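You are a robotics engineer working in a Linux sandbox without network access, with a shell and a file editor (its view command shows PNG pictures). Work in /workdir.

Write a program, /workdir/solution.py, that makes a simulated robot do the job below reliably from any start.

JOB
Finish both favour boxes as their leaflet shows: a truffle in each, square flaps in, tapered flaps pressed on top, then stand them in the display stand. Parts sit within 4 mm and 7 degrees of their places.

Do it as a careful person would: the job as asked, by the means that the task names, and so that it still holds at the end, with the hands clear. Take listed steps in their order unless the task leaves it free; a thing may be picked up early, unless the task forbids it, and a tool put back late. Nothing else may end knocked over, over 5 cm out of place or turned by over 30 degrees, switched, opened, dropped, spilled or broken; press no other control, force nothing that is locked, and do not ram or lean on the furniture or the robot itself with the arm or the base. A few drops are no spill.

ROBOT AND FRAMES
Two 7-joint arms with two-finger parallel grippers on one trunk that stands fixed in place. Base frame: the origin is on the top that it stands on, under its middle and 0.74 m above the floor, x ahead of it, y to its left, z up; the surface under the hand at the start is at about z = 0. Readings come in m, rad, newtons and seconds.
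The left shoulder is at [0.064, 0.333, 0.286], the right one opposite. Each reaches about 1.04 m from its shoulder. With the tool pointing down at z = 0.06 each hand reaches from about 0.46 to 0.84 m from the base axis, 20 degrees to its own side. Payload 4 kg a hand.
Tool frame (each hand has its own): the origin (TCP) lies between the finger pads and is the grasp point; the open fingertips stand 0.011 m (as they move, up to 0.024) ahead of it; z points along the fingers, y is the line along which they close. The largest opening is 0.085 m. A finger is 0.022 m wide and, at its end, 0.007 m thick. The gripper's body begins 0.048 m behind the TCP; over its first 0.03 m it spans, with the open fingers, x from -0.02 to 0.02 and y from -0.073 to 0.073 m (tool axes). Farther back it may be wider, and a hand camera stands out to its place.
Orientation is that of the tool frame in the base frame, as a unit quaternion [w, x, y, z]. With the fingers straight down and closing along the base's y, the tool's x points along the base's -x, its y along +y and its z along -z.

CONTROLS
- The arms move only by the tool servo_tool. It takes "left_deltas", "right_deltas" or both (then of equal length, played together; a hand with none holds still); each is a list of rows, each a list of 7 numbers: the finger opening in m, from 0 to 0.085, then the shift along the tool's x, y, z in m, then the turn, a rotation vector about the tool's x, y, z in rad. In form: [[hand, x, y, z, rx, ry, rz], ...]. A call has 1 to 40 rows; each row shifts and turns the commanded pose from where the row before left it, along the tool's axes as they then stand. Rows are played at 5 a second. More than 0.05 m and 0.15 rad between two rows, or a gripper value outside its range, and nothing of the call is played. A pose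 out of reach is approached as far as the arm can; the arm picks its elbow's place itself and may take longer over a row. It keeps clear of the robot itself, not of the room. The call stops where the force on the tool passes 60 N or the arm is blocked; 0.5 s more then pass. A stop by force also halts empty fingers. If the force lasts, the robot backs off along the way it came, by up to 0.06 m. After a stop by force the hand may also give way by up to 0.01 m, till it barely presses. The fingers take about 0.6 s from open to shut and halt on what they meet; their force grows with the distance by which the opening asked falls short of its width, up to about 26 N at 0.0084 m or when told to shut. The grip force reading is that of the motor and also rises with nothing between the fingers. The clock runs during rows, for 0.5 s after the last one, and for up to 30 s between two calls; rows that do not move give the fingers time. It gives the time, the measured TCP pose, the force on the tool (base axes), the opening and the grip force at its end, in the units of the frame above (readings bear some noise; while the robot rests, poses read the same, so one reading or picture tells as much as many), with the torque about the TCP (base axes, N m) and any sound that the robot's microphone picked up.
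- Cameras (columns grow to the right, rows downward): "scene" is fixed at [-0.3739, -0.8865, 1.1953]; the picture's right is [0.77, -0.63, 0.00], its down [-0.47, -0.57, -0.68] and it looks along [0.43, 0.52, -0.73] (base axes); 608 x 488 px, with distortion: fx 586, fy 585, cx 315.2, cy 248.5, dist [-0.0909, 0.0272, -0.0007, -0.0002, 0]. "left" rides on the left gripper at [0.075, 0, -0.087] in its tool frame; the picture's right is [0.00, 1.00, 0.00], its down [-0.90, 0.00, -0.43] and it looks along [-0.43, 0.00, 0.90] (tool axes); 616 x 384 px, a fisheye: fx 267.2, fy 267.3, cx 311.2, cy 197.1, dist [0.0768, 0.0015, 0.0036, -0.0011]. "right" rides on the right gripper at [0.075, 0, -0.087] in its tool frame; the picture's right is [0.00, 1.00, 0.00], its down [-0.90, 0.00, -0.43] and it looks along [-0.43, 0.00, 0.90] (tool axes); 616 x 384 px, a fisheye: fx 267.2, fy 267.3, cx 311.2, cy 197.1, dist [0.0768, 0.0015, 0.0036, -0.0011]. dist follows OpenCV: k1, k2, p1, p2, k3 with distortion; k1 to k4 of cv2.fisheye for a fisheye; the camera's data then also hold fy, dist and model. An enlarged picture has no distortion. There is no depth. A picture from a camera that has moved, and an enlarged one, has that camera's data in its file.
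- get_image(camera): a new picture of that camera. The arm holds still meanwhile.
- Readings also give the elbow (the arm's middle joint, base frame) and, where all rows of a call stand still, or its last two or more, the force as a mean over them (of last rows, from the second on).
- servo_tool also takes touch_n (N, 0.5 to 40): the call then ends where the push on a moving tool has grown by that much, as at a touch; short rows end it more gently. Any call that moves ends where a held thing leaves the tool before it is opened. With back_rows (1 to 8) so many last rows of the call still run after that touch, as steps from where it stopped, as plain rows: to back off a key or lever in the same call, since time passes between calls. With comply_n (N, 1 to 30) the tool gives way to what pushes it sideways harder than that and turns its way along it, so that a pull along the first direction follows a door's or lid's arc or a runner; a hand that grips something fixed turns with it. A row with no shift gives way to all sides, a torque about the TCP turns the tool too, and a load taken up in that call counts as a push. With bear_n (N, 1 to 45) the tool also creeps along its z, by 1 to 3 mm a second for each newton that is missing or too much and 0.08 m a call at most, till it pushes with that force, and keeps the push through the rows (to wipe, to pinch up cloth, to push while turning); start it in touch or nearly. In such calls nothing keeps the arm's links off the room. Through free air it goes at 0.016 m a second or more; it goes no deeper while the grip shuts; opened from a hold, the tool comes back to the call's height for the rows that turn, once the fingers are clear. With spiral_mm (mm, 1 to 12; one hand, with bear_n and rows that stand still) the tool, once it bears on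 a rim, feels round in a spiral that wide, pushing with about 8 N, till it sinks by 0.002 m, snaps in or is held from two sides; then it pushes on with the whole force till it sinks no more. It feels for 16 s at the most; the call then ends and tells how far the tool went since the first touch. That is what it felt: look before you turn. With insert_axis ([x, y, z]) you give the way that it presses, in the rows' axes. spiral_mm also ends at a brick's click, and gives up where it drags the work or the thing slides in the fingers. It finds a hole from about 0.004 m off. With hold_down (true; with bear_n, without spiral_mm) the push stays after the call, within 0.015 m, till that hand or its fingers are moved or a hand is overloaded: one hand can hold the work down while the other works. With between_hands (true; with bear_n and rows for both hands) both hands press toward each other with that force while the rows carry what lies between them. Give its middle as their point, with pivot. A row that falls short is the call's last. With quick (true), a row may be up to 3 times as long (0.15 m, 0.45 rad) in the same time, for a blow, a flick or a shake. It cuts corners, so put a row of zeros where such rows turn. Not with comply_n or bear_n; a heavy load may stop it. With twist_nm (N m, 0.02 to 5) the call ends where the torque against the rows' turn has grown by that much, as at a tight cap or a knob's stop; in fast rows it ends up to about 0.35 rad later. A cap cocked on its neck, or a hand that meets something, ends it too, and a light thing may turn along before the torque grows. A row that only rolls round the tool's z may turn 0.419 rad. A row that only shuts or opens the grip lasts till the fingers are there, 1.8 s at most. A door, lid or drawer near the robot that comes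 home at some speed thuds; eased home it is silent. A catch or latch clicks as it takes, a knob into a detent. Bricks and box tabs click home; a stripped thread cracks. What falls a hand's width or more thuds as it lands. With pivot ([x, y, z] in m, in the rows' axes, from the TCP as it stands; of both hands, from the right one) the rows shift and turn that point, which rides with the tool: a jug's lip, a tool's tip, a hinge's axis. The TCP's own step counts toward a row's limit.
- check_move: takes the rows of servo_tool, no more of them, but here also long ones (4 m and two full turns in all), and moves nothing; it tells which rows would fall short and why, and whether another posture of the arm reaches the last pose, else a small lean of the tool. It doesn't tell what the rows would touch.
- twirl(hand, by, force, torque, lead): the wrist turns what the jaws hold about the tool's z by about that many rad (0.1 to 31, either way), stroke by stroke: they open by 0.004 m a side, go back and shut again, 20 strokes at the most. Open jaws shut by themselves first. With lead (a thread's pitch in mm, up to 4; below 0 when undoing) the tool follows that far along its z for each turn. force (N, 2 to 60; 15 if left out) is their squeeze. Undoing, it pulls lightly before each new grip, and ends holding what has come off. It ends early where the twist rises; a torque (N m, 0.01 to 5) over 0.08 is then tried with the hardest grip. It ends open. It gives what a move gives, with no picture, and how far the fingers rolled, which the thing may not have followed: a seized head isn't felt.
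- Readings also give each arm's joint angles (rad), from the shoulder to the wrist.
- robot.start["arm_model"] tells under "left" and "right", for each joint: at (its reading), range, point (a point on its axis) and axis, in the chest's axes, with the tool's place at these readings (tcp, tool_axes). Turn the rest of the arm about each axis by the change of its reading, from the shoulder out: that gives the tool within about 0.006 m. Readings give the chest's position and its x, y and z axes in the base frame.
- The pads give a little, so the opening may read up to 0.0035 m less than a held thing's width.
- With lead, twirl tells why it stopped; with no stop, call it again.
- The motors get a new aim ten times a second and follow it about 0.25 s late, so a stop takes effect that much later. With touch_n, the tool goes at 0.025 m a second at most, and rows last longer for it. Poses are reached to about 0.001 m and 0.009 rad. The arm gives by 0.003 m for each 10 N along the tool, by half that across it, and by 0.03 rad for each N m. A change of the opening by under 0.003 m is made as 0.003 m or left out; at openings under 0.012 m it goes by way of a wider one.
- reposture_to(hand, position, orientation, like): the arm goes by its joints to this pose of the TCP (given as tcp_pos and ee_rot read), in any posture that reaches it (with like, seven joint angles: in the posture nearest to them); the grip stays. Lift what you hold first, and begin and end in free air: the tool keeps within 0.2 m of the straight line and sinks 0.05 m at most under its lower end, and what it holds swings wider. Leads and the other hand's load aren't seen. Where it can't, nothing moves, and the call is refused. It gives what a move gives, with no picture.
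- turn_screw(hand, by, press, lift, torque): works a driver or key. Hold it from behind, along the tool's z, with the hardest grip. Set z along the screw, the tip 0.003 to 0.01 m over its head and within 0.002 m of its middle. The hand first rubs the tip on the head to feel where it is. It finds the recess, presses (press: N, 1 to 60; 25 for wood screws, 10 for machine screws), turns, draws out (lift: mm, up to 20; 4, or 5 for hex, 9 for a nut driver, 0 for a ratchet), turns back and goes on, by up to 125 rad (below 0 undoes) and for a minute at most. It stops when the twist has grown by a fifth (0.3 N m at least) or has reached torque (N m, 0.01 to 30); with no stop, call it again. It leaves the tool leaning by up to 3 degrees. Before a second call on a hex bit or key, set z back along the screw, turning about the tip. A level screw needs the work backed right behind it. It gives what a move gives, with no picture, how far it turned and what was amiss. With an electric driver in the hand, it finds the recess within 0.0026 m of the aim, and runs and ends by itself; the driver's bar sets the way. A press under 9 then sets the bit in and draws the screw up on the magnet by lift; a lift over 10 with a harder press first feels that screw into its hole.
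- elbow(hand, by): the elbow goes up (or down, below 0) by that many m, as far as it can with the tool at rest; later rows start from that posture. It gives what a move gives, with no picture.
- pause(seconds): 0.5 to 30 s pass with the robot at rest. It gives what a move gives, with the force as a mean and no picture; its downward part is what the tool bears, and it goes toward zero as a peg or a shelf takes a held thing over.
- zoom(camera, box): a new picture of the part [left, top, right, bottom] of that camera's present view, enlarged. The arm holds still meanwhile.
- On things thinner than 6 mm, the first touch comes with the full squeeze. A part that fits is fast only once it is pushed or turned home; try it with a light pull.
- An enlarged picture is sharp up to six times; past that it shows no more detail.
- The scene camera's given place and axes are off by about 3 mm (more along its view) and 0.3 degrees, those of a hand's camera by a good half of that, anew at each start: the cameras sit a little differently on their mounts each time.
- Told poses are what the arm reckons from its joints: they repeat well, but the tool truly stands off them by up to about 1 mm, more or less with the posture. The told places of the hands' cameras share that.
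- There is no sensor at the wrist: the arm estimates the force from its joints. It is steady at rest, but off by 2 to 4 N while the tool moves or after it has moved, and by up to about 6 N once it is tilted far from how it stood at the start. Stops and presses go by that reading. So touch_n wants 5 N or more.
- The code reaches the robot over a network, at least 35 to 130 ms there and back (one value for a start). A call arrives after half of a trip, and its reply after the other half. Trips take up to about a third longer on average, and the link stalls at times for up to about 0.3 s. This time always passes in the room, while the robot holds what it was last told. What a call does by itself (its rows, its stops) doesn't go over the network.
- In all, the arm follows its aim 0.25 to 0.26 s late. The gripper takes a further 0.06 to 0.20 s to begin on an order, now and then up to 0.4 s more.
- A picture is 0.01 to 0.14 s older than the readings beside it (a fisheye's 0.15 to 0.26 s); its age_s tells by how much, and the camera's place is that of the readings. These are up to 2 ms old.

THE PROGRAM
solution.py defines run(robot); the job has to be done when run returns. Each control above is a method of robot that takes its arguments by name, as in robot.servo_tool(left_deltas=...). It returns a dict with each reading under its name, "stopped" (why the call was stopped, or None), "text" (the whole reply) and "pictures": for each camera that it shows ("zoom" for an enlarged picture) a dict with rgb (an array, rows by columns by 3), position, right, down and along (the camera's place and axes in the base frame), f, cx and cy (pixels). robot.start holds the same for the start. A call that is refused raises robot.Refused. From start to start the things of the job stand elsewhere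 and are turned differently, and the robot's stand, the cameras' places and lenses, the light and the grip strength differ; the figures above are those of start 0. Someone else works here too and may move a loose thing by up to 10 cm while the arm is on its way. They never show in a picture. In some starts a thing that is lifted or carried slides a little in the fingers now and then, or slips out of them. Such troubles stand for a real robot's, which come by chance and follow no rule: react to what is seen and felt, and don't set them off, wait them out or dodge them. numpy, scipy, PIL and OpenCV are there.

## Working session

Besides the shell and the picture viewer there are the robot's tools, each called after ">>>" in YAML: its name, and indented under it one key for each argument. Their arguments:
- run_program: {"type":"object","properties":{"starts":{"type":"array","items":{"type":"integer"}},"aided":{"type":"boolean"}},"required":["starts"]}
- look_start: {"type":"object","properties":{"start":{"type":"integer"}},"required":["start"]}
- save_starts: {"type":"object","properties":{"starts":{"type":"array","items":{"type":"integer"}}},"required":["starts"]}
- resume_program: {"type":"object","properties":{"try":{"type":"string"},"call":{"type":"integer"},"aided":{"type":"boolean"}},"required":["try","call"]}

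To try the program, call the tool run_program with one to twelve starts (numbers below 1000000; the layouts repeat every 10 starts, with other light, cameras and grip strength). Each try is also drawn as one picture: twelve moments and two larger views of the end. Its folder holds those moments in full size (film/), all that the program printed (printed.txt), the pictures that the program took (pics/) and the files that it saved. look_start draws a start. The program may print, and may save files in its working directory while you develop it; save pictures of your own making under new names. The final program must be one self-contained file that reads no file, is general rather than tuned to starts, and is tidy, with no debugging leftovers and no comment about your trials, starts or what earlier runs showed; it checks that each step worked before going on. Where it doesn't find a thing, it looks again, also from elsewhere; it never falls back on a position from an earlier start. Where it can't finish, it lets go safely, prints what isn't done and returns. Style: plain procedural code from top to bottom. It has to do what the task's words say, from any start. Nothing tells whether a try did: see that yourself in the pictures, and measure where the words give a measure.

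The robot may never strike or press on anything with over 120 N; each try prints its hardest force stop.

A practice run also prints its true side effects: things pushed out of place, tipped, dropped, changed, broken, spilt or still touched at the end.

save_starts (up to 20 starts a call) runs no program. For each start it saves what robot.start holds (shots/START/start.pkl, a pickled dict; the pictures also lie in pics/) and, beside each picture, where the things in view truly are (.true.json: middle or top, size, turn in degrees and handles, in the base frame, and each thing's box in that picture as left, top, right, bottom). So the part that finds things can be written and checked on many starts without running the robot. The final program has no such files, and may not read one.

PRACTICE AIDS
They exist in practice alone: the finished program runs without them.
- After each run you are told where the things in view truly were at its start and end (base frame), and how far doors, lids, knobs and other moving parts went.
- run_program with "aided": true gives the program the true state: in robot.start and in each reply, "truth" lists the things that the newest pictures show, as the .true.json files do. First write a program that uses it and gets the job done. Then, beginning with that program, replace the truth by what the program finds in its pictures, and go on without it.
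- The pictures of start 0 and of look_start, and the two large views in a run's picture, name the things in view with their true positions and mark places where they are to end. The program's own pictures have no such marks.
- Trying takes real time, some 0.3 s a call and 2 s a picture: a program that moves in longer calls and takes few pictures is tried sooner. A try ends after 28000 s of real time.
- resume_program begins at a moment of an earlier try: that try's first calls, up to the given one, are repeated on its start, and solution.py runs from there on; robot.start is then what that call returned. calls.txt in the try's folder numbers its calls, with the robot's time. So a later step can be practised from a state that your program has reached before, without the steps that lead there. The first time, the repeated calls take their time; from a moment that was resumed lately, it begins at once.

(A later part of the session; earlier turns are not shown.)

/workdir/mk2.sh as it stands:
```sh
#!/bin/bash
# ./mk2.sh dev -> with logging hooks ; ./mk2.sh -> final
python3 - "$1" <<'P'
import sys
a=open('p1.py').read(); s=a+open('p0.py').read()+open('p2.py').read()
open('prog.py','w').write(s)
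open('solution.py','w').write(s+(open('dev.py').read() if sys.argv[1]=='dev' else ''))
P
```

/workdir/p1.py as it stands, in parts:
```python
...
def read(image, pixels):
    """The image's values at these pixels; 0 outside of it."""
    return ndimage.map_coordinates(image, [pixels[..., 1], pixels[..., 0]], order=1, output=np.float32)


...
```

```bash
cd /workdir && sed -n 330,620p p2.py; cat dev.py; cat sm.sh
```

```text
        if blocked or shift is None or np.linalg.norm(shift) > 0.008:
            move(bot, "left", advanced(pose, -0.1))
            raise Trouble("the way to the truffle is blocked" if blocked else "the truffle is no longer in its place")
    pose = pose[0] + shift, pose[1]
    if move(bot, "left", advanced(pose, -0.02), pose, step=0.005, touch=6):
        depth -= (pose[0] - bot.aim["left"][0]) @ pose[1][:, 2] + 0.001
        move(bot, "left", advanced(bot.aim["left"], -0.001))
    if depth < -0.004 or grip(bot, "left", TRUFFLE_SHUT) < TRUFFLE_SHUT + 0.0015:
        grip(bot, "left", TRUFFLE_OPEN)
        move(bot, "left", advanced(bot.aim["left"], -0.1), step=0.02)
        raise Trouble("the fingers missed the truffle")
    scene.failed_pinches.clear()
    bot.load["left"] = SimpleNamespace(safe_place=bot.aim["left"], opening=TRUFFLE_LOOSE)
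    return depth, truffle, others


def pick_truffle(bot, scene):
    """Grip a truffle. One that a wall keeps the fingers from is first set into the open part of the tray."""
    depth, truffle, others = pinch_truffle(bot, scene)
    if depth < 0.004 and scene.tray:
        middle, axes = scene.tray
        places = [at_height(middle + axes[:, 0] * along, TRAY_FLOOR + TRUFFLE_RISE + 0.002) for along in (-0.03, 0, 0.03)]
        free = [place for place in places if all(np.linalg.norm(place - other) > 0.045 for other in others)]
        place = min(free or places, key=lambda place: np.linalg.norm(place - truffle - [0, 0.03, 0]))
        start = bot.aim["left"]
        end = start[0] + place - truffle, start[1]
        in_tray = beyond(truffle, scene.tray, TRAY_HALF) < -TRUFFLE_RISE
        height = start[0][2] + (0.002 if in_tray else 0.03)
        if room_for_hand(bot, scene, end) > 0.003 and np.linalg.norm(place - truffle) < 0.2:
            move(bot, "left", raised(start, height), raised(end, height), end, step=0.008)
            release(bot, "left")
            move(bot, "left", advanced(end, -0.1), step=0.02)
            pinch_truffle(bot, scene)


def carry_truffle(bot, scene, box):
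    """Bring the truffle beside a box, low and clear of the cradle: one that falls from high up rolls away."""
    start, axes = raised(bot.aim["left"], LOW), down(mouth_heading(box) + ACROSS_TAPERS)
    x = max(other.pose[0][0] for other in scene.boxes) + 0.115
    corner = np.array([x, max(start[0][1], start[0][1] / 2 - 0.04), LOW]), axes
    for short in (0, 0.06, 0.12):
        route = [start, corner, (np.array([x, box.pose[0][1] - short, LOW]), axes)]
        if way_is_free(bot, scene, route) and in_reach(bot, "left", *route, raised(route[-1], CLEAR)):
            break
    else:
        route = [advanced(bot.aim["left"], -0.1)]
    move(bot, "left", *route, step=0.016)


def fill(bot, scene, index):
    if "left" not in bot.load:
        box = inspect(bot, scene, "left", index, camera_over, TRUFFLE_OPEN)
        if truffle_inside(box.picture, box.pose):
            return
        pick_truffle(bot, scene)
        carry_truffle(bot, scene, box)
    box = inspect(bot, scene, "left", index, fingers_over)
    if width(bot, "left") < TRUFFLE_SHUT + 0.0015:
        release(bot, "left")
        raise Trouble("the truffle slipped from the fingers")
    position, axes = fingers_over(bot, box)
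    move(bot, "left", (position, axes))
    move(bot, "left", (position - 0.04 * UP, axes), step=0.01)
    release(bot, "left")
    move(bot, "left", (position, axes), step=0.02)
    box = inspect(bot, scene, "left", index, camera_over, TRUFFLE_OPEN)
    if not truffle_inside(box.picture, box.pose):
        raise Trouble("the truffle is not in the box")


# ---------------------------------------------------------------- flaps

def fingertips_at(box, turn, opening, height):
    """The right hand's pose with its fingertips at this height over a box's base."""
    position = at_height(box.pose[0], BASE_IN_CRADLE + height + tip_length(opening))
    return position, down(mouth_heading(box) + turn)


def across_squares(_, box):
    return fingertips_at(box, ACROSS_SQUARES, WIDE_OPEN, 0.06)


def across_tapers(_, box):
    return fingertips_at(box, ACROSS_TAPERS, WIDE_OPEN, 0.06)


def fold(bot, box, turn, openings, height, press):
    """Straddle two flaps, fold them in by closing the fingers just over the base, and press them down."""
    move(bot, "right", fingertips_at(box, turn, openings[0], 0.04), opening=openings[0])
    if move(bot, "right", fingertips_at(box, turn, openings[0], height), step=0.005, touch=8):
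        move(bot, "right", fingertips_at(box, turn, openings[0], 0.04))
        raise Trouble("the fingers met a flap on their way down")
    for opening in openings[1:]:
        move(bot, "right", fingertips_at(box, turn, opening, height), opening=opening)
    move(bot, "right", fingertips_at(box, turn, openings[-1], -press), step=0.002)
    move(bot, "right", fingertips_at(box, turn, openings[-1], 0.04), step=0.01)


def fold_squares(bot, scene, index):
    """Each flap clicks as it catches; the pair is pressed again if it isn't both heard and seen to be in."""
    clicks = bot.clicks
    for press in (0.0015, 0.0025):
        box = inspect(bot, scene, "right", index, across_squares, WIDE_OPEN)
        fold(bot, box, ACROSS_SQUARES, (0.064, 0.055, 0.045, 0.036), 0.005, press)
        box = inspect(bot, scene, "right", index, across_tapers, WIDE_OPEN)
        flat = box.stage == "squares in" and np.degrees(box.flaps[:2]).min() > 80
        if flat and bot.clicks - clicks >= 2:
            return
    if not flat and bot.clicks - clicks < 2:
        raise Trouble("the square flaps do not stay in")


def fold_tapers(bot, scene, index):
    clicks = bot.clicks
    for press in (0.0015, 0.0025):
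        box = inspect(bot, scene, "right", index, across_tapers, WIDE_OPEN)
        fold(bot, box, ACROSS_TAPERS, (WIDE_OPEN, 0.078, 0.067, 0.053, 0.04, 0.016), 0.0065, press)
        box = inspect(bot, scene, "right", index, across_tapers, WIDE_OPEN)
        if box.stage == "closed" and bot.clicks - clicks >= 2:
            return
    if box.stage != "closed" and bot.clicks - clicks < 2:
        raise Trouble("the tapered flaps do not stay down")


# ---------------------------------------------------------------- from the cradle to the stand

def held_box(bot, hand):
    """Fit the box in a hand anew, since it may have slid; gives its pose in the base frame."""
    tool, load = measured(bot, hand), bot.load[hand]
    guess = ridden(tool, load.pose)
    along, radius = (0.02, 0.05) if hand == "right" else (0.04, 0.07)
    picture = look(bot, hand, advanced(guess, along)[0], radius)
    fits = [fit([picture], "red", box_shape, (guess[0] + tool[1] @ [x, 0, z], guess[1]), JAW_PLAY, basis=tool[1])
            for x, z in ((0, 0), (0, 0.006), (0, 0.012), (0.006, 0), (-0.006, 0))]
    best = max(fits, key=lambda box: box.support)
    if best.match < 0.5:
        raise Trouble(f"the box is not in the {hand} hand as it should be")
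    load.pose = ridden(inverse(tool), best.pose)
    return best.pose


def lift_box(bot, scene):
    """Take the nearest box out of the cradle by the sides of its base."""
    box = inspect(bot, scene, "right", -1, across_tapers, WIDE_OPEN)
    pose = at_height(box.pose[0], BASE_IN_CRADLE - 0.003), across_tapers(bot, box)[1]
    if move(bot, "right", pose, opening=0.07, step=0.015, touch=8):
        raise Trouble("the fingers met the box on their way down")
    if not SIDE - 0.002 < grip(bot, "right", SIDE - 0.0025) < SIDE + 0.007:
        grip(bot, "right", 0.07)
        raise Trouble("the fingers missed the box")
    bot.load["right"] = SimpleNamespace(pose=BASE_HOLD, safe_place=pose, opening=0.08)
    move(bot, "right", raised(pose, 0.16), step=0.01)
    move(bot, "right", raised(pose, 0.28))
    held_box(bot, "right")
    move(bot, "right", pointing_down(0.27, -0.05, HIGH, -45), ridden(OFFERED, inverse(BASE_HOLD)))


def take_band(bot, scene, box):
    """Close the left fingers on the band at the mouth of the box that has this pose."""
    pose = ridden(box, inverse(BAND_HOLD))
    move(bot, "left", advanced(pose, -0.03), opening=0.03)
    move(bot, "left", pose, step=0.015)
    if not 0.0006 < grip(bot, "left", 0.0) < 0.006:
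        grip(bot, "left", 0.03)
        move(bot, "left", advanced(pose, -0.06))
        raise Trouble("the left fingers missed the box's band")
    bot.load["left"] = SimpleNamespace(pose=BAND_HOLD, opening=0.03,
                                       safe_place=ridden(scene.wells[-1], inverse(BAND_HOLD)))


def pass_box(bot, scene):
    """Take the box that the right hand holds out into the left one."""
    move(bot, "right", ridden(OFFERED, inverse(BASE_HOLD)))
    route = WAY_IN["left"][:1] if at_rest(bot, "left") else []
    move(bot, "left", *route, advanced(ridden(OFFERED, inverse(BAND_HOLD)), -0.06), opening=0.04)
    box = held_box(bot, "right")
    seen = fit([look(bot, "left", advanced(box, 0.08)[0], 0.08)], "red", box_shape, box,
               [0.002, 0.003, 0.001, 0.02, 0.01, 0.02])
    take_band(bot, scene, seen.pose if seen.match > 0.5 else box)
    release(bot, "right")
    move(bot, "right", advanced(bot.aim["right"], -0.06))
    move(bot, "right", WAY_IN["right"][0])


def well_in(picture, well):
    shift, _ = best_shift(picture, "green", well_shape(), well, grid(0.02, 0.002))
    return fit([picture], "green", well_shape, (well[0] + shift, well[1]), [0.005, 0.005, 0, 0, 0, 0.1])


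def seat_box(bot, scene):
    """Lower the held box into the farthest of the empty wells, and let it go there."""
    load = bot.load["left"]
    move(bot, "left", STAND_VIEWS[0])
    for back, height in ((0.04, 0.06), (0.025, 0.025)):
        middle, axes = well = scene.wells[-1]
        move(bot, "left", ridden((middle + axes @ [-back, 0, height], axes), inverse(load.pose)))
        held_box(bot, "left")
        seen = well_in(look(bot, "left", middle, 0.06), well)
        if seen.match < 0.3:
            search_stand(bot, scene, len(scene.wells))
            raise Trouble("the well is no longer in its place")
        scene.wells[-1] = seen.pose
    position, axes = ridden(scene.wells[-1], inverse(load.pose))
    move(bot, "left", (position + 0.02 * UP, axes), step=0.015)
    move(bot, "left", (position - 0.012 * UP, axes), step=0.002, touch=5)
    if bot.aim["left"][0][2] > position[2] + 0.009:
        move(bot, "left", raised(bot.aim["left"], 0.22), step=0.015)
        raise Trouble("the box did not sink into the well")
    release(bot, "left")
    move(bot, "left", raised(bot.aim["left"], 0.2), step=0.015)


def check_seated(bot, scene):
    """See that the box stands true in its well; one that doesn't is lifted again."""
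    middle, axes = scene.wells[-1]
    position, tool_axes = bot.aim["left"]
    for shift in ([0, 0, 0], [-0.04, 0, 0.02], [0, 0.04, 0.02]):
        move(bot, "left", (position + axes @ shift, tool_axes))
        seen = fit([look(bot, "left", middle + 0.04 * UP, 0.07)], "red", box_shape, (middle, axes),
                   [0.004, 0.004, 0.002, 0.05, 0.05, 0.1])
        if seen.match > 0.5:
            break
    else:
        raise Trouble("the box is not to be seen in its well")
    offset, turn = seen.pose[0] - middle, turn_between(axes, seen.pose[1])
    if np.linalg.norm(offset[:2]) > 0.005 or offset[2] > 0.008 or np.linalg.norm(turn) > np.radians(5):
        take_band(bot, scene, seen.pose)
        move(bot, "left", raised(bot.aim["left"], 0.22), step=0.015)
        raise Trouble("the box does not stand true in its well")


def display(bot, scene):
    """Take the next box from wherever it has got to into the next well."""
    if not bot.load:
        rest(bot, "left")
        lift_box(bot, scene)
    if "left" not in bot.load:
        pass_box(bot, scene)
    rest(bot, "right")
    seat_box(bot, scene)
    check_seated(bot, scene)
    scene.boxes.pop()
    scene.wells.pop()


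# ---------------------------------------------------------------- the job

def run(robot):
    bot = connect(robot)
    scene = SimpleNamespace(boxes=[], wells=[], tray=None, failed_pinches=[], stages=["open"])
    undone = ["filling the boxes", "folding the square flaps", "folding the tapered flaps", "standing the boxes"]
    try:
        rest(bot, "right")
        rest(bot, "left")
        with_retries(search_stand, bot, scene, 2)
        with_retries(search_cradle, bot, scene, "left", 2)
        with_retries(calibrate, bot, scene, "left", (fingers_over, camera_over))
        for index in (0, 1):
            with_retries(fill, bot, scene, index, tries=8)
        undone.pop(0)

        rest(bot, "left")
        with_retries(calibrate, bot, scene, "right", (across_tapers, across_squares))
        scene.stages = ["open", "squares in"]
        for index in (1, 0):
            with_retries(fold_squares, bot, scene, index)
        undone.pop(0)

        scene.stages = ["squares in", "closed"]
        for index in (0, 1):
            with_retries(fold_tapers, bot, scene, index)
        undone.pop(0)

        scene.stages = ["closed"]
        while scene.wells:
            with_retries(display, bot, scene)
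        print("Both boxes are filled, closed and standing in the stand.")
    except (Trouble, robot.Refused) as trouble:
        print(f"Stopping: {trouble}. Not done: {', '.join(undone)}.")

    for hand in sorted(bot.aim, key=lambda hand: hand in bot.load):
        try:
            let_go(bot, hand)
        except (Trouble, robot.Refused) as trouble:
            print(f"The {hand} hand stays where it is: {trouble}.")


# ---- dev hooks
import builtins, pickle, traceback
np.set_printoptions(precision=1, suppress=True, linewidth=250)
DATA=[]; K={}; LOG=open('log.txt','a')
def log(*a): builtins.print(*a,file=LOG,flush=True)
def print(*a): builtins.print(*a); log('PRINT',*a)
def upd(r):
    groups={}
    for x in r.get('truth') or []: groups.setdefault(x['name'],[]).append(x)
    for n,g in groups.items():
        if 'shirt' in n: continue
        old=K.setdefault(n,[]); want=2 if n in('favour box','wrapped truffle') else 1; used=set()
        for x in sorted(g,key=lambda x:min([np.linalg.norm(np.subtract(x['centre'],o['centre'])) for o in old] or [0])):
            d=[np.linalg.norm(np.subtract(x['centre'],o['centre'])) if i not in used else 9 for i,o in enumerate(old)]
            if len(old)<want and (not d or min(d)>0.02): old.append(x); used.add(len(old)-1); continue
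            i=int(np.argmin(d)); used.add(i)
            if d[i]>0.006 and 'flap' not in n and x['centre'][2]<(0.02 if 'truffle' in n else 0.09): log('   MOVED',n,old[i]['centre'],old[i]['yaw'],'->',x['centre'],x['yaw'],x['tilt'])
            old[i]=x
def truebox(near):
    out=[]
    for which in('first','second'):
        try:
            g=lambda n:np.array(K[f'{which} favour box {n} flap'][0]['pivot']); ax=lambda n:np.array(K[f'{which} favour box {n} flap'][0]['axis'])
            c=(g('front square')+g('back square')+g('front tapered')+g('back tapered'))/4
            z=unit(np.cross(ax('front square')-ax('back square'),ax('front tapered')-ax('back tapered'))); ce=min([np.array(x['centre']) for x in K['favour box']],key=lambda p:np.linalg.norm(p-c))
            if z@(ce-c)<0: z=-z
            out.append((c,frame(z,rotation(z*np.pi/4)@unit(g('front square')-g('back square'))),[K[f'{which} favour box {a} {b} flap'][0]['now'] for b in('square','tapered') for a in('front','back')]))
        except KeyError: pass
    return min(out,key=lambda o:np.linalg.norm(o[0]-near)) if out else None
def boxerr(pose):
    tr=truebox(pose[0])
    if tr is None: return ''
    return f"err base {(pose[0]-tr[0])*1000} mouth {(pose[0]+pose[1][:,2]*HEIGHT-tr[0]-tr[1][:,2]*HEIGHT)*1000} roll {np.degrees(pose[1][:,0]@tr[1][:,1]):.1f} {tr[2]}"
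class Spy:
    def __init__(s,robot): s.r=robot; s.start=robot.start; s.Refused=robot.Refused; s.n=0; upd(robot.start)
    def __getattr__(s,name):
        def f(**k):
            s.n+=1
            try: r=getattr(s.r,name)(**k)
            except s.Refused as e: log(s.n,name,'REFUSED',e); raise
            upd(r)
            if name in('servo_tool','reposture_to'):
                h=k.get('hand') or ('left' if 'left_deltas' in k else 'right')
                ex=[l for l in r['text'].split('\n') if not l.startswith(('t:','left_','right_','chest','right joints','left joints'))]
                log(f"{s.n} t{r['t']:.0f} {h[0]}",np.array(r[h+'_tcp_pos'])*1000,'F',np.array(r[h+'_ft_force']),f"w{r[h+'_gripper_width']*1000:.1f} g{r[h+'_grasp_force']:.0f}",np.array(r[h+'_joint angles']),*ex,*(['STOP',r['stopped']] if r['stopped'] else []))
            if name=='check_move' and 'every row is in reach' not in r['text']: log(s.n,'check',r['text'][:90].replace('\n',' '))
            return r
        return f
def wrap(name,after):
    f=globals()[name]
    def g(*a,**k):
        r=f(*a,**k)
        try: after(r,*a,**k)
        except Exception: log(traceback.format_exc())
        return r
    globals()[name]=g
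def rec(r,bot,hand,*a):
    import inspect as I
    DATA.append(dict(tag=I.stack()[2].function,n=bot.robot.n,hand=hand,pic={k:(cv2.imencode('.png',v)[1] if k=='rgb' else v) for k,v in r.items()},K={k:list(v) for k,v in K.items()}))
wrap('look',rec)
wrap('cradled_box_in',lambda r,*a:log('   box',len(DATA)-1,r.stage,f'{r.match:.2f}',r.support,r.pose[0]*1000,np.degrees(r.flaps),boxerr(r.pose)))
wrap('calibrate',lambda r,bot,scene,hand,*a:log('   calib',hand,bot.camera_offset[hand]*1000))
wrap('truffles_in',lambda r,*a:log('   truffles',len(DATA)-1,[(t*1000).round().tolist() for t in r],'true',[x['centre'] for x in K.get('wrapped truffle',[])]))
wrap('pinch_truffle',lambda r,*a:log('   pinch depth',round(r[0]*1000,1)))
def heldlog(r,bot,hand):
    h=bot.load[hand].pose; N=BASE_HOLD if hand=='right' else BAND_HOLD
    log('   held'+(' SLID' if np.linalg.norm(h[0]-N[0])>0.005 else ''),len(DATA)-1,hand,(h[0]-N[0])*1000,np.degrees(turn_between(N[1],h[1])),'match',f'{max(FITS[-5:],key=lambda b:b.support).match:.2f}',boxerr(r))
wrap('held_box',heldlog)
FITS=[]
def fitlog(r,*a,**k):
    import inspect as I
    FITS.append(r); c=I.stack()[2].function
    if c in('pass_box','check_seated','calibrate','well_in'): log('   fit',len(DATA)-1,c,f'{r.match:.2f}',r.pose[0]*1000,f'{heading(r.pose[1][:,0]):.1f}',boxerr(r.pose) if c!='well_in' else [(x['centre'],x['yaw']) for x in K.get('display stand',[])])
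wrap('fit',fitlog)
_run=run
def run(robot):
    try: _run(Spy(robot))
    except Exception: log(traceback.format_exc()); builtins.print(traceback.format_exc()[-300:])
    finally: pickle.dump(DATA,open('data.pkl','wb'))
#!/bin/bash
# short summary of runs: ./sm.sh 013
for d in runs/$1_*; do echo "== $d $(grep -E '^[0-9]+ t[0-9]+' $d/log.txt | tail -1 | cut -d' ' -f1-2)"; grep -E "PRINT|STOP|REFUSED|Error|Trouble|thud|MOVED.*(stand|cradle|tray)|SLID|check " $d/log.txt | grep -v "as much as was asked" | grep -v "Both boxes are" | sed 's/  */ /g; s/head pan, tilt: \[[^]]*\]//' | cut -c1-${2:-170}; done
```

```bash
cd /workdir && ./mk2.sh dev && python3 -c "import ast;ast.parse(open('solution.py').read())" && awk 'length>120{print FILENAME": "FNR": "length}' p0.py p1.py p2.py
```

```text
p1.py: 270: 122
p1.py: 415: 121
p2.py: 351: 122
```

>>> run_program:
  starts: [54,56,64,66,60,61]
  aided: true

```text
start 54: the program ran to its end; ended at 354 s after 219 calls; force stops 0; side effects: none; picture: runs/020_start54/film.png
truly, at the start (base frame, m): display stand middle [0.247, -0.251, 0.011], turned -83.0 degrees; favour box middle [0.152, 0.176, 0.07], turned -93.0 degrees; wrapped truffle middle [0.031, -0.179, 0.015], turned 20.0 degrees; favour box middle [0.146, 0.046, 0.07], turned -93.0 degrees; wrapped truffle middle [0.114, -0.265, 0.011], turned -160.0 degrees; favour box leaflet middle [0.444, -0.047, 0.133], turned -94.0 degrees; second favour box back square flap middle [0.164, 0.029, 0.143], turned to 6.0 degrees (shut 90.0, open 6.0); second favour box back tapered flap middle [0.169, 0.065, 0.143], turned to -15.0 degrees (shut 90.0, open -15.0); second favour box front tapered flap middle [0.127, 0.027, 0.144], turned to -16.0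 degrees (shut 90.0, open -16.0); second favour box front square flap middle [0.132, 0.063, 0.144], turned to 5.0 degrees (shut 90.0, open 5.0); folded cream t-shirt middle [0.312, -0.655, 0.031], turned -89.0 degrees; first favour box back square flap middle [0.17, 0.159, 0.143], turned to 6.0 degrees (shut 90.0, open 6.0); folded cream t-shirt middle [0.315, -0.651, 0.01], turned -91.0 degrees; first favour box front tapered flap middle [0.133, 0.157, 0.144], turned to -16.0 degrees (shut 90.0, open -16.0); first favour box back tapered flap middle [0.175, 0.195, 0.143], turned to -15.0 degrees (shut 90.0, open -15.0); first favour box front square flap middle [0.138, 0.193, 0.144], turned to 5.0 degrees (shut 90.0, open 5.0)
truly, at the end (base frame, m): display stand middle [0.247, -0.251, 0.011], turned -83.0 degrees; favour box middle [0.24, -0.188, 0.073], turned 98.0 degrees; favour box middle [0.256, -0.316, 0.073], turned 97.0 degrees; wrapped truffle middle [0.255, -0.301, 0.025], turned -173.0 degrees; folded cream t-shirt middle [0.312, -0.655, 0.031], turned -89.0 degrees; folded cream t-shirt middle [0.315, -0.651, 0.01], turned -91.0 degrees
truly, parts that move: second favour box back square flap turns from 90 (shut) to 6 (open) degrees: 6 at the start, 6 to 91 on the way, 89.7 at the end; second favour box back tapered flap turns from 90 (shut) to -15 (open) degrees: -15 at the start, -19.2 to 90.5 on the way, 89.7 at the end; second favour box front tapered flap turns from 90 (shut) to -16 (open) degrees: -16 at the start, -16 to 90.4 on the way, 89.7 at the end; second favour box front square flap turns from 90 (shut) to 5 (open) degrees: 5 at the start, 5 to 91 on the way, 89.7 at the end; first favour box back square flap turns from 90 (shut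) to 6 (open) degrees: 6 at the start, 6 to 91 on the way, 90.7 at the end; first favour box front tapered flap turns from 90 (shut) to -16 (open) degrees: -16 at the start, -16.3 to 89.9 on the way, 89.7 at the end; first favour box back tapered flap turns from 90 (shut) to -15 (open) degrees: -15 at the start, -22.8 to 90.4 on the way, 89.7 at the end; first favour box front square flap turns from 90 (shut) to 5 (open) degrees: 5 at the start, 5 to 90.1 on the way, 89.6 at the end
Both boxes are filled, closed and standing in the stand.

start 56: the program ran to its end; ended at 383 s after 220 calls; force stops 0; side effects: none; picture: runs/020_start56/film.png
truly, at the start (base frame, m): display stand middle [0.211, -0.264, 0.011], turned 86.0 degrees; favour box middle [0.152, 0.177, 0.07], turned -93.0 degrees; wrapped truffle middle [0.045, -0.166, 0.015], turned -62.0 degrees; favour box middle [0.144, 0.047, 0.07], turned -93.0 degrees; wrapped truffle middle [0.057, -0.224, 0.015], turned 151.0 degrees; favour box leaflet middle [0.418, -0.022, 0.133], turned -82.0 degrees; second favour box back square flap middle [0.162, 0.029, 0.143], turned to 6.0 degrees (shut 90.0, open 6.0); second favour box back tapered flap middle [0.167, 0.065, 0.143], turned to -15.0 degrees (shut 90.0, open -15.0); second favour box front tapered flap middle [0.125, 0.028, 0.144], turned to -16.0 degrees (shut 90.0, open -16.0); second favour box front square flap middle [0.131, 0.064, 0.144], turned to 5.0 degrees (shut 90.0, open 5.0); first favour box back square flap middle [0.169, 0.159, 0.143], turned to 6.0 degrees (shut 90.0, open 6.0); first favour box back tapered flap middle [0.175, 0.195, 0.143], turned to -15.0 degrees (shut 90.0, open -15.0); first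 favour box front tapered flap middle [0.133, 0.158, 0.144], turned to -16.0 degrees (shut 90.0, open -16.0); folded cream t-shirt middle [0.312, -0.655, 0.031], turned -89.0 degrees; first favour box front square flap middle [0.138, 0.194, 0.144], turned to 5.0 degrees (shut 90.0, open 5.0); folded cream t-shirt middle [0.315, -0.651, 0.01], turned -91.0 degrees
truly, at the end (base frame, m): display stand middle [0.211, -0.264, 0.011], turned 86.0 degrees; favour box middle [0.215, -0.199, 0.073], turned 86.0 degrees; favour box middle [0.206, -0.329, 0.073], turned 85.0 degrees; wrapped truffle middle [0.208, -0.312, 0.023], turned -103.0 degrees; folded cream t-shirt middle [0.312, -0.655, 0.031], turned -89.0 degrees; folded cream t-shirt middle [0.315, -0.651, 0.01], turned -91.0 degrees
truly, parts that move: second favour box back square flap turns from 90 (shut) to 6 (open) degrees: 6 at the start, 6 to 90.2 on the way, 89.6 at the end; second favour box back tapered flap turns from 90 (shut) to -15 (open) degrees: -15 at the start, -15 to 89.9 on the way, 89.7 at the end; second favour box front tapered flap turns from 90 (shut) to -16 (open) degrees: -16 at the start, -16 to 90.4 on the way, 89.7 at the end; second favour box front square flap turns from 90 (shut) to 5 (open) degrees: 5 at the start, 5 to 91 on the way, 90.7 at the end; first favour box back square flap turns from 90 (shut) to 6 (open) degrees: 6 at the start, 6 to 91 on the way, 89.7 at the end; first favour box back tapered flap turns from 90 (shut) to -15 (open) degrees: -15 at the start, -16.1 to 90.5 on the way, 89.7 at the end; first favour box front tapered flap turns from 90 (shut) to -16 (open) degrees: -16 at the start, -17.1 to 89.9 on the way, 89.7 at the end; first favour box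 front square flap turns from 90 (shut) to 5 (open) degrees: 5 at the start, 5 to 91 on the way, 89.7 at the end
Both boxes are filled, closed and standing in the stand.

start 64: the program ran to its end; ended at 361 s after 229 calls; force stops 0; side effects: none; picture: runs/020_start64/film.png
truly, at the start (base frame, m): display stand middle [0.247, -0.251, 0.011], turned -83.0 degrees; favour box middle [0.152, 0.176, 0.07], turned -93.0 degrees; wrapped truffle middle [0.031, -0.179, 0.015], turned 20.0 degrees; favour box middle [0.146, 0.046, 0.07], turned -93.0 degrees; wrapped truffle middle [0.113, -0.265, 0.011], turned -160.0 degrees; favour box leaflet middle [0.444, -0.047, 0.133], turned -94.0 degrees; second favour box back square flap middle [0.164, 0.029, 0.143], turned to 6.0 degrees (shut 90.0, open 6.0); second favour box back tapered flap middle [0.169, 0.065, 0.143], turned to -15.0 degrees (shut 90.0, open -15.0); second favour box front tapered flap middle [0.127, 0.027, 0.144], turned to -16.0 degrees (shut 90.0, open -16.0); second favour box front square flap middle [0.132, 0.063, 0.144], turned to 5.0 degrees (shut 90.0, open 5.0); first favour box back square flap middle [0.17, 0.159, 0.143], turned to 6.0 degrees (shut 90.0, open 6.0); first favour box back tapered flap middle [0.175, 0.195, 0.143], turned to -15.0 degrees (shut 90.0, open -15.0); folded cream t-shirt middle [0.312, -0.655, 0.031], turned -89.0 degrees; first favour box front tapered flap middle [0.133, 0.157, 0.144], turned to -16.0 degrees (shut 90.0, open -16.0); folded cream t-shirt middle [0.315, -0.651, 0.01], turned -91.0 degrees; first favour box front square flap middle [0.138, 0.193, 0.144], turned to 5.0 degrees (shut 90.0, open 5.0)
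truly, at the end (base frame, m): display stand middle [0.247, -0.251, 0.011], turned -83.0 degrees; favour box middle [0.238, -0.187, 0.073], turned 97.0 degrees; favour box middle [0.255, -0.316, 0.073], turned 97.0 degrees; wrapped truffle middle [0.251, -0.299, 0.025], turned 123.0 degrees; folded cream t-shirt middle [0.312, -0.655, 0.031], turned -89.0 degrees; folded cream t-shirt middle [0.315, -0.651, 0.01], turned -91.0 degrees
truly, parts that move: second favour box back square flap turns from 90 (shut) to 6 (open) degrees: 6 at the start, 6 to 91 on the way, 90.7 at the end; second favour box back tapered flap turns from 90 (shut) to -15 (open) degrees: -15 at the start, -16.5 to 90.4 on the way, 89.7 at the end; second favour box front tapered flap turns from 90 (shut) to -16 (open) degrees: -16 at the start, -18.3 to 90 on the way, 89.7 at the end; second favour box front square flap turns from 90 (shut) to 5 (open) degrees: 5 at the start, 5 to 90.2 on the way, 89.6 at the end; first favour box back square flap turns from 90 (shut) to 6 (open) degrees: 6 at the start, 6 to 91 on the way, 90.7 at the end; first favour box back tapered flap turns from 90 (shut) to -15 (open) degrees: -15 at the start, -16 to 90.3 on the way, 89.7 at the end; first favour box front tapered flap turns from 90 (shut) to -16 (open) degrees: -16 at the start, -18.1 to 90 on the way, 89.7 at the end; first favour box front square flap turns from 90 (shut) to 5 (open) degrees: 5 at the start, 5 to 90 on the way, 89.6 at the end
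Trying again: the box did not sink into the well.
Both boxes are filled, closed and standing in the stand.

start 66: the program ran to its end; ended at 362 s after 220 calls; force stops 0; side effects: none; picture: runs/020_start66/film.png
truly, at the start (base frame, m): display stand middle [0.211, -0.264, 0.011], turned 86.0 degrees; favour box middle [0.152, 0.177, 0.07], turned -93.0 degrees; wrapped truffle middle [0.045, -0.166, 0.015], turned -62.0 degrees; favour box middle [0.144, 0.047, 0.07], turned -93.0 degrees; wrapped truffle middle [0.057, -0.224, 0.015], turned 151.0 degrees; favour box leaflet middle [0.418, -0.022, 0.133], turned -82.0 degrees; second favour box back square flap middle [0.162, 0.029, 0.143], turned to 6.0 degrees (shut 90.0, open 6.0); second favour box back tapered flap middle [0.167, 0.065, 0.143], turned to -15.0 degrees (shut 90.0, open -15.0); second favour box front tapered flap middle [0.125, 0.028, 0.144], turned to -16.0 degrees (shut 90.0, open -16.0); second favour box front square flap middle [0.131, 0.064, 0.144], turned to 5.0 degrees (shut 90.0, open 5.0); folded cream t-shirt middle [0.312, -0.655, 0.031], turned -89.0 degrees; first favour box back square flap middle [0.169, 0.159, 0.143], turned to 6.0 degrees (shut 90.0, open 6.0); folded cream t-shirt middle [0.315, -0.651, 0.01], turned -91.0 degrees; first favour box back tapered flap middle [0.175, 0.195, 0.143], turned to -15.0 degrees (shut 90.0, open -15.0); first favour box front tapered flap middle [0.133, 0.158, 0.144], turned to -16.0 degrees (shut 90.0, open -16.0); first favour box front square flap middle [0.138, 0.194, 0.144], turned to 5.0 degrees (shut 90.0, open 5.0)
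truly, at the end (base frame, m): display stand middle [0.211, -0.264, 0.011], turned 86.0 degrees; favour box middle [0.216, -0.2, 0.073], turned 85.0 degrees; favour box middle [0.207, -0.33, 0.073], turned 86.0 degrees; wrapped truffle middle [0.209, -0.315, 0.023], turned -104.0 degrees; folded cream t-shirt middle [0.312, -0.655, 0.031], turned -89.0 degrees; folded cream t-shirt middle [0.315, -0.651, 0.01], turned -91.0 degrees
truly, parts that move: second favour box back square flap turns from 90 (shut) to 6 (open) degrees: 6 at the start, 6 to 90.1 on the way, 89.6 at the end; second favour box back tapered flap turns from 90 (shut) to -15 (open) degrees: -15 at the start, -15 to 90.2 on the way, 89.7 at the end; second favour box front tapered flap turns from 90 (shut) to -16 (open) degrees: -16 at the start, -16.1 to 90.3 on the way, 89.7 at the end; second favour box front square flap turns from 90 (shut) to 5 (open) degrees: 5 at the start, 5 to 91 on the way, 90.7 at the end; first favour box back square flap turns from 90 (shut) to 6 (open) degrees: 6 at the start, 6 to 90.1 on the way, 89.6 at the end; first favour box back tapered flap turns from 90 (shut) to -15 (open) degrees: -15 at the start, -15 to 90 on the way, 89.7 at the end; first favour box front tapered flap turns from 90 (shut) to -16 (open) degrees: -16 at the start, -16.5 to 90.3 on the way, 89.7 at the end; first favour box front square flap turns from 90 (shut) to 5 (open) degrees: 5 at the start, 5 to 91 on the way, 90.7 at the end
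Both boxes are filled, closed and standing in the stand.

start 60: the program ran to its end; ended at 379 s after 233 calls; force stops 0; side effects: none; picture: runs/020_start60/film.png
truly, at the start (base frame, m): display stand middle [0.209, -0.188, 0.011], turned -84.0 degrees; favour box middle [0.11, 0.181, 0.07], turned -87.0 degrees; wrapped truffle middle [0.079, -0.161, 0.015], turned -96.0 degrees; favour box middle [0.116, 0.051, 0.07], turned -87.0 degrees; wrapped truffle middle [0.041, -0.249, 0.015], turned 18.0 degrees; favour box leaflet middle [0.412, 0.061, 0.133], turned -89.0 degrees; second favour box back square flap middle [0.135, 0.035, 0.143], turned to 6.0 degrees (shut 90.0, open 6.0); second favour box back tapered flap middle [0.136, 0.072, 0.143], turned to -15.0 degrees (shut 90.0, open -15.0); second favour box front tapered flap middle [0.098, 0.03, 0.144], turned to -16.0 degrees (shut 90.0, open -16.0); second favour box front square flap middle [0.1, 0.067, 0.144], turned to 5.0 degrees (shut 90.0, open 5.0); folded cream t-shirt middle [0.312, -0.655, 0.031], turned -89.0 degrees; folded cream t-shirt middle [0.315, -0.651, 0.01], turned -91.0 degrees; first favour box back square flap middle [0.129, 0.165, 0.143], turned to 6.0 degrees (shut 90.0, open 6.0); first favour box back tapered flap middle [0.131, 0.202, 0.143], turned to -15.0 degrees (shut 90.0, open -15.0); first favour box front tapered flap middle [0.093, 0.16, 0.144], turned to -16.0 degrees (shut 90.0, open -16.0); first favour box front square flap middle [0.094, 0.197, 0.144], turned to 5.0 degrees (shut 90.0, open 5.0)
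truly, at the end (base frame, m): display stand middle [0.209, -0.188, 0.011], turned -84.0 degrees; favour box middle [0.201, -0.124, 0.073], turned 96.0 degrees; favour box middle [0.215, -0.254, 0.073], turned 95.0 degrees; wrapped truffle middle [0.216, -0.239, 0.023], turned -5.0 degrees; folded cream t-shirt middle [0.312, -0.655, 0.031], turned -89.0 degrees; folded cream t-shirt middle [0.315, -0.651, 0.01], turned -91.0 degrees
truly, parts that move: second favour box back square flap turns from 90 (shut) to 6 (open) degrees: 6 at the start, 6 to 90.2 on the way, 89.6 at the end; second favour box back tapered flap turns from 90 (shut) to -15 (open) degrees: -15 at the start, -16 to 90 on the way, 89.7 at the end; second favour box front tapered flap turns from 90 (shut) to -16 (open) degrees: -16 at the start, -16.7 to 90.4 on the way, 89.7 at the end; second favour box front square flap turns from 90 (shut) to 5 (open) degrees: 5 at the start, 5 to 91 on the way, 90.7 at the end; first favour box back square flap turns from 90 (shut) to 6 (open) degrees: 6 at the start, 6 to 90.2 on the way, 89.6 at the end; first favour box back tapered flap turns from 90 (shut) to -15 (open) degrees: -15 at the start, -19.3 to 90 on the way, 89.7 at the end; first favour box front tapered flap turns from 90 (shut) to -16 (open) degrees: -16 at the start, -18.6 to 90.4 on the way, 89.7 at the end; first favour box front square flap turns from 90 (shut) to 5 (open) degrees: 5 at the start, 5 to 91 on the way, 90.7 at the end
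Both boxes are filled, closed and standing in the stand.

start 61: the program ran to its end; ended at 412 s after 249 calls; force stops 0; side effects: none; picture: runs/020_start61/film.png
truly, at the start (base frame, m): display stand middle [0.25, -0.147, 0.011], turned -85.0 degrees; favour box middle [0.113, 0.193, 0.07], turned -88.0 degrees; wrapped truffle middle [0.07, -0.144, 0.015], turned 148.0 degrees; favour box middle [0.118, 0.063, 0.07], turned -88.0 degrees; wrapped truffle middle [0.099, -0.229, 0.015], turned 109.0 degrees; favour box leaflet middle [0.436, -0.043, 0.133], turned -91.0 degrees; second favour box back square flap middle [0.137, 0.047, 0.143], turned to 6.0 degrees (shut 90.0, open 6.0); second favour box back tapered flap middle [0.139, 0.084, 0.143], turned to -15.0 degrees (shut 90.0, open -15.0); second favour box front tapered flap middle [0.101, 0.042, 0.144], turned to -16.0 degrees (shut 90.0, open -16.0); second favour box front square flap middle [0.103, 0.079, 0.144], turned to 5.0 degrees (shut 90.0, open 5.0); folded cream t-shirt middle [0.312, -0.655, 0.031], turned -89.0 degrees; folded cream t-shirt middle [0.315, -0.651, 0.01], turned -91.0 degrees; first favour box back square flap middle [0.132, 0.177, 0.143], turned to 6.0 degrees (shut 90.0, open 6.0); first favour box back tapered flap middle [0.134, 0.214, 0.143], turned to -15.0 degrees (shut 90.0, open -15.0); first favour box front tapered flap middle [0.095, 0.172, 0.144], turned to -16.0 degrees (shut 90.0, open -16.0); box cradle middle [0.114, 0.128, 0.029], turned -88.0 degrees
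truly, at the end (base frame, m): display stand middle [0.25, -0.147, 0.011], turned -85.0 degrees; favour box middle [0.245, -0.082, 0.073], turned 96.0 degrees; favour box middle [0.256, -0.213, 0.073], turned 96.0 degrees; wrapped truffle middle [0.259, -0.211, 0.023], turned -155.0 degrees; folded cream t-shirt middle [0.312, -0.655, 0.031], turned -89.0 degrees; folded cream t-shirt middle [0.315, -0.651, 0.01], turned -91.0 degrees
truly, parts that move: second favour box back square flap turns from 90 (shut) to 6 (open) degrees: 6 at the start, 6 to 90.1 on the way, 89.6 at the end; second favour box back tapered flap turns from 90 (shut) to -15 (open) degrees: -15 at the start, -15.3 to 90.3 on the way, 89.7 at the end; second favour box front tapered flap turns from 90 (shut) to -16 (open) degrees: -16 at the start, -16.5 to 90.4 on the way, 89.7 at the end; second favour box front square flap turns from 90 (shut) to 5 (open) degrees: 5 at the start, 5 to 91 on the way, 90.6 at the end; first favour box back square flap turns from 90 (shut) to 6 (open) degrees: 6 at the start, 6 to 90.1 on the way, 89.6 at the end; first favour box back tapered flap turns from 90 (shut) to -15 (open) degrees: -15 at the start, -15.1 to 90 on the way, 89.7 at the end; first favour box front tapered flap turns from 90 (shut) to -16 (open) degrees: -16 at the start, -17.5 to 90.4 on the way, 89.7 at the end; first favour box front square flap turns from 90 (shut) to 5 (open) degrees: 5 at the start, 5 to 91 on the way, 90.7 at the end
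Both boxes are filled, closed and standing in the stand.
```

```bash
cd /workdir && ./sm.sh 020; grep -n -B22 -A22 "did not sink" runs/020_start64/log.txt | sed 's/  */ /g; s/head pan, tilt: \[[^]]*\]//' | cut -c1-220
```

```text
== runs/020_start54 219 t354
 held SLID 32 left [-0.3 -0.6 5.4] [ 0.1 -0.1 0.3] match 0.89 err base [ 0.5 1.6 -4.8] mouth [-0.1 1.1 -4.8] roll -0.6 [89.7, 89.7, 89.6, 89.6]
 held SLID 41 left [ 0.2 -0.3 6. ] [ 0.1 -0.3 0.3] match 0.89 err base [ 0.6 1.5 -5.5] mouth [ 1.2 1. -5.5] roll -0.5 [89.6, 90.7, 89.6, 89.6]
 held SLID 43 left [ 0. -0.7 5.8] [ 0.1 -0.3 0.5] match 0.88 err base [ 0.6 1.8 -5.4] mouth [ 1. 1.1 -5.4] roll -0.1 [89.6, 90.7, 89.6, 89.6]
== runs/020_start56 220 t382
57 check left hand would fall short: row 4 (row 4: the arm would meet the robot's body; short by 0.
== runs/020_start60 233 t379
== runs/020_start61 249 t412
53 check left hand would fall short: row 3 (row 3: joint 4 at its end (1 is at the shoulder); short
58 check left hand would fall short: row 2 (row 2: joint 4 at its end (1 is at the shoulder); short
== runs/020_start64 229 t361
PRINT Trying again: the box did not sink into the well.
 held SLID 36 left [0.9 2. 5.2] [-0. -1. 0.1] match 0.96 err base [-1.7 0. -1.2] mouth [-1.4 -0.9 -1.1] roll -0.2 [89.6, 90.7, 89.6, 89.6]
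 held SLID 38 left [0.6 1.7 5.2] [-0. -1. 0.2] match 0.96 err base [-1.3 0.2 -0.9] mouth [-1. 0.3 -0.9] roll 0.5 [89.6, 90.7, 89.6, 89.6]
== runs/020_start66 220 t362
57 check left hand would fall short: row 4 (row 4: the arm would meet the robot's body; short by 0.
 held SLID 32 left [-11.4 1.5 6.4] [-0. 2.6 0.8] match 0.83 err base [-1. -0.5 -4.7] mouth [-1.1 -0.8 -4.7] roll 0.3 [90.7, 89.6, 89.6, 89.6]
 held SLID 34 left [-11.3 1.2 6.3] [0.1 2.6 1.1] match 0.87 err base [-0.9 -1.1 -4.6] mouth [-1.1 -0.9 -4.6] roll 0.2 [90.7, 89.6, 89.6, 89.6]
 held SLID 38 right [-1.6 0. 6.6] [ 0.1 1. -0.1] match 0.84 err base [-2.1 1.8 -1.4] mouth [-0.9 2. -1.4] roll 0.3 [90.7, 89.6, 89.6, 89.6]
 held SLID 39 right [-1.2 -0.2 5.9] [ 0. 0.8 -0.2] match 0.86 err base [0. 0.4 1.2] mouth [2.3 0.4 1.3] roll -1.0 [90.7, 89.6, 89.6, 89.6]
119-154 t241 l [321.7 159.5 470.2] F [-0.6 -0.1 1.9] w40.6 g0 [-0.6 0.3 -0.1 2.3 -1.2 1.9 2.6]
120- held 30 right [-0.3 0.8 1.5] [-2.5 0.1 -0. ] match 0.93 err base [-0.6 1.3 0.5] mouth [0.2 1.3 0.4] roll -1.1 [89.6, 90.7, 89.6, 89.6]
121- fit 31 pass_box 0.86 [318.8 -30.6 458.9] -92.9 err base [-1.2 -1.1 -0.3] mouth [-1.3 -0.9 -1.1] roll -1.6 [89.6, 90.7, 89.6, 89.6]
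122-157 t243 l [324.9 128. 473.3] F [-0.8 -0.1 2.8] w29.4 g0 [-0.5 0.3 -0.2 2.3 -1.3 1.9 2.6]
123-158 t244 l [323.7 99.1 478.2] F [-2.2 0.2 1.9] w29.4 g0 [-0.4 0.3 -0.2 2.3 -1.4 1.8 2.6]
124-159 t246 l [323.8 99.1 478.2] F [-1.8 -0.6 2.3] w1.3 g22 [-0.4 0.3 -0.2 2.3 -1.4 1.8 2.6]
125-160 t247 r [320.1 -26.8 460.3] F [ 0. -1. -1.3] w80.3 g0 [ 0.3 0.3 0.4 2.4 -1.6 1.9 0.3]
126-161 t249 r [319.3 -85.8 449.7] F [-0.9 -0.4 0.2] w80.3 g0 [ 0. 0.3 0.3 2.4 -1.4 1.9 0.4]
127-162 t253 r [ 300.4 -399.9 379.7] F [ 1.6 1.2 -0.1] w80.3 g0 [-0.1 -0.2 0.2 1.8 0. 1.5 -0.8]
128-164 t256 r [ 219.7 -650.5 350.2] F [ 1.3 1.9 -0.8] w80.3 g0 [-0.5 0.1 0.7 1.6 -0.1 1.4 -0.4]
129-165 t258 r [ 220. -650.3 349.6] F [-0.1 2.9 -1.6] w80.3 g0 [-0.8 0.1 0.3 1.6 -0. 1.4 -0.4]
130-166 t261 l [230.4 -20.2 330.1] F [2. 0.7 2.7] w1.3 g22 [-0.1 0. -1.1 1.8 -0.2 1. 0.7]
131-167 t264 l [ 250.4 -273.1 200.5] F [0.2 1.3 1.7] w1.3 g22 [ 0.9 0.7 -0.6 1.4 0.5 0.8 -0.1]
132- held 32 left [-0.7 2. -1. ] [0. 1. 0.2] match 0.96 err base [-1.7 0.4 -1.3] mouth [-1.6 0.2 -1.3] roll 0.4 [89.6, 90.7, 89.6, 89.6]
133- fit 33 well_in 0.67 [ 253.5 -315.4 11. ] -82.6 [([0.247, -0.251, 0.011], -83.0)]
134-170 t266 l [ 251.9 -285.6 166. ] F [1.4 0.5 2.3] w1.3 g22 [ 0.9 0.8 -0.6 1.4 0.5 0.8 -0.2]
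135- held 34 left [-0.5 1.7 -1.3] [-0. 0.9 0.1] match 0.96 err base [-1.4 0.3 -0.8] mouth [-1. -0.5 -0.8] roll -0.0 [89.6, 90.7, 89.6, 89.6]
136- fit 35 well_in 0.60 [ 253.8 -315.5 11. ] -82.7 [([0.247, -0.251, 0.011], -83.0)]
137-173 t267 l [ 255.3 -310.9 160.3] F [-0.4 2.1 0.2] w1.3 g22 [ 0.9 0.8 -0.6 1.3 0.5 0.8 -0.2]
138- MOVED favour box [0.256, -0.315, 0.093] 97.0 -> [0.256, -0.316, 0.086] 97.0 0
139-174 t269 l [ 255. -311.2 153.5] F [ 2. -0.3 -0.4] w1.3 g21 [ 0.9 0.8 -0.6 1.3 0.5 0.8 -0.2] stopped in row 6 (left hand): the force on the tool changed by as much as was asked; the commanded pose now lies on the row'
140-175 t271 l [ 255.9 -310.5 219.7] F [ 0.8 -0.7 0.1] w1.3 g22 [ 0.9 0.8 -0.6 1.2 0.5 0.9 -0.1]
141:PRINT Trying again: the box did not sink into the well.
142-176 t274 l [231.1 -19.8 329.9] F [ 0.6 -2.2 1.8] w1.3 g22 [-0.1 0. -1. 1.8 -0.2 1. 0.7]
143-177 t276 l [ 249.5 -271.3 200.3] F [1.7 1.2 0.8] w1.3 g21 [ 0.9 0.7 -0.6 1.4 0.4 0.8 -0.1]
144- held SLID 36 left [0.9 2. 5.2] [-0. -1. 0.1] match 0.96 err base [-1.7 0. -1.2] mouth [-1.4 -0.9 -1.1] roll -0.2 [89.6, 90.7, 89.6, 89.6]
145- fit 37 well_in 0.66 [ 253.6 -315.6 11. ] -82.6 [([0.247, -0.251, 0.011], -83.0)]
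146-180 t278 l [ 251.3 -287.6 172. ] F [ 0.1 -0.5 1.7] w1.3 g22 [ 0.9 0.8 -0.6 1.3 0.4 0.8 -0.1]
147- held SLID 38 left [0.6 1.7 5.2] [-0. -1. 0.2] match 0.96 err base [-1.3 0.2 -0.9] mouth [-1. 0.3 -0.9] roll 0.5 [89.6, 90.7, 89.6, 89.6]
148- fit 39 well_in 0.62 [ 253.9 -315.6 11. ] -82.6 [([0.247, -0.251, 0.011], -83.0)]
149-183 t279 l [ 254.9 -312.3 167.1] F [1.4 0.6 2.7] w1.3 g22 [ 1. 0.8 -0.5 1.2 0.5 0.9 -0.1]
150- MOVED favour box [0.255, -0.316, 0.094] 97.0 -> [0.255, -0.316, 0.073] 97.0 1
151-184 t282 l [ 254.8 -313.1 151.1] F [1.8 0.4 3.9] w1.3 g22 [ 1. 0.8 -0.5 1.3 0.5 0.8 -0.1] stopped in row 12 (left hand): the force on the tool changed by as much as was asked; the commanded pose now lies on the row's
152-185 t284 l [ 254.8 -313. 150.8] F [2. 0.5 3.1] w30.1 g0 [ 1. 0.8 -0.5 1.3 0.5 0.8 -0.1]
153-186 t286 l [ 255.2 -312.3 200.6] F [ 1.5 -0.6 1.2] w30.1 g0 [ 1. 0.8 -0.6 1.2 0.4 0.9 -0.1]
154-187 t287 l [ 255.2 -312.3 200.4] F [ 1.5 -0.7 1. ] w30.1 g0 [ 1. 0.8 -0.6 1.2 0.4 0.9 -0.1]
155- fit 40 check_seated 0.95 [ 253.4 -316.4 11. ] -82.7 err base [-1.6 0.1 -0.7] mouth [-1.2 0. -0.7] roll -0.2 [89.6, 90.7, 89.7, 89.7]
156-190 t293 l [257. 519.8 379.6] F [ 4.1 -0.1 2.9] w30.1 g0 [-0.3 -0.1 0.4 1.7 0. 1.5 1.8]
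157-191 t294 l [259.8 519.8 379.8] F [0.9 1.7 3.1] w30.1 g0 [-0.6 -0.1 0.2 1.7 0. 1.5 1.8]
158-193 t300 r [146.1 177.7 201.3] F [0.6 1.9 0.1] w85.1 g0 [ 1. 0.7 -0.6 1.4 0.4 1.2 -2.5]
159- box 41 closed 0.95 370 [147.4 177.5 130.2] [] err base [-0.1 0.5 -0.8] mouth [ 0.4 0.4 -0.8] roll -0.3 [89.6, 90.7, 89.6, 89.6]
160-195 t304 r [146.4 177.5 127.6] F [0.2 1.6 0.4] w70.4 g0 [ 1.1 0.7 -0.6 1.5 0.5 1. -2.6]
161-196 t306 r [147.1 178. 128. ] F [2. 2.6 2.7] w53.1 g14 [ 1.1 0.8 -0.6 1.5 0.5 1. -2.6]
162-197 t308 r [147.7 177.3 159.8] F [ 0.7 0.6 -1.5] w53.1 g14 [ 1. 0.7 -0.6 1.5 0.4 1.1 -2.6]
163-198 t310 r [147.2 177.1 279.3] F [0.4 0.5 0.4] w53.1 g14 [ 1. 0.6 -0.7 1.2 0.4 1.4 -2.5]
```

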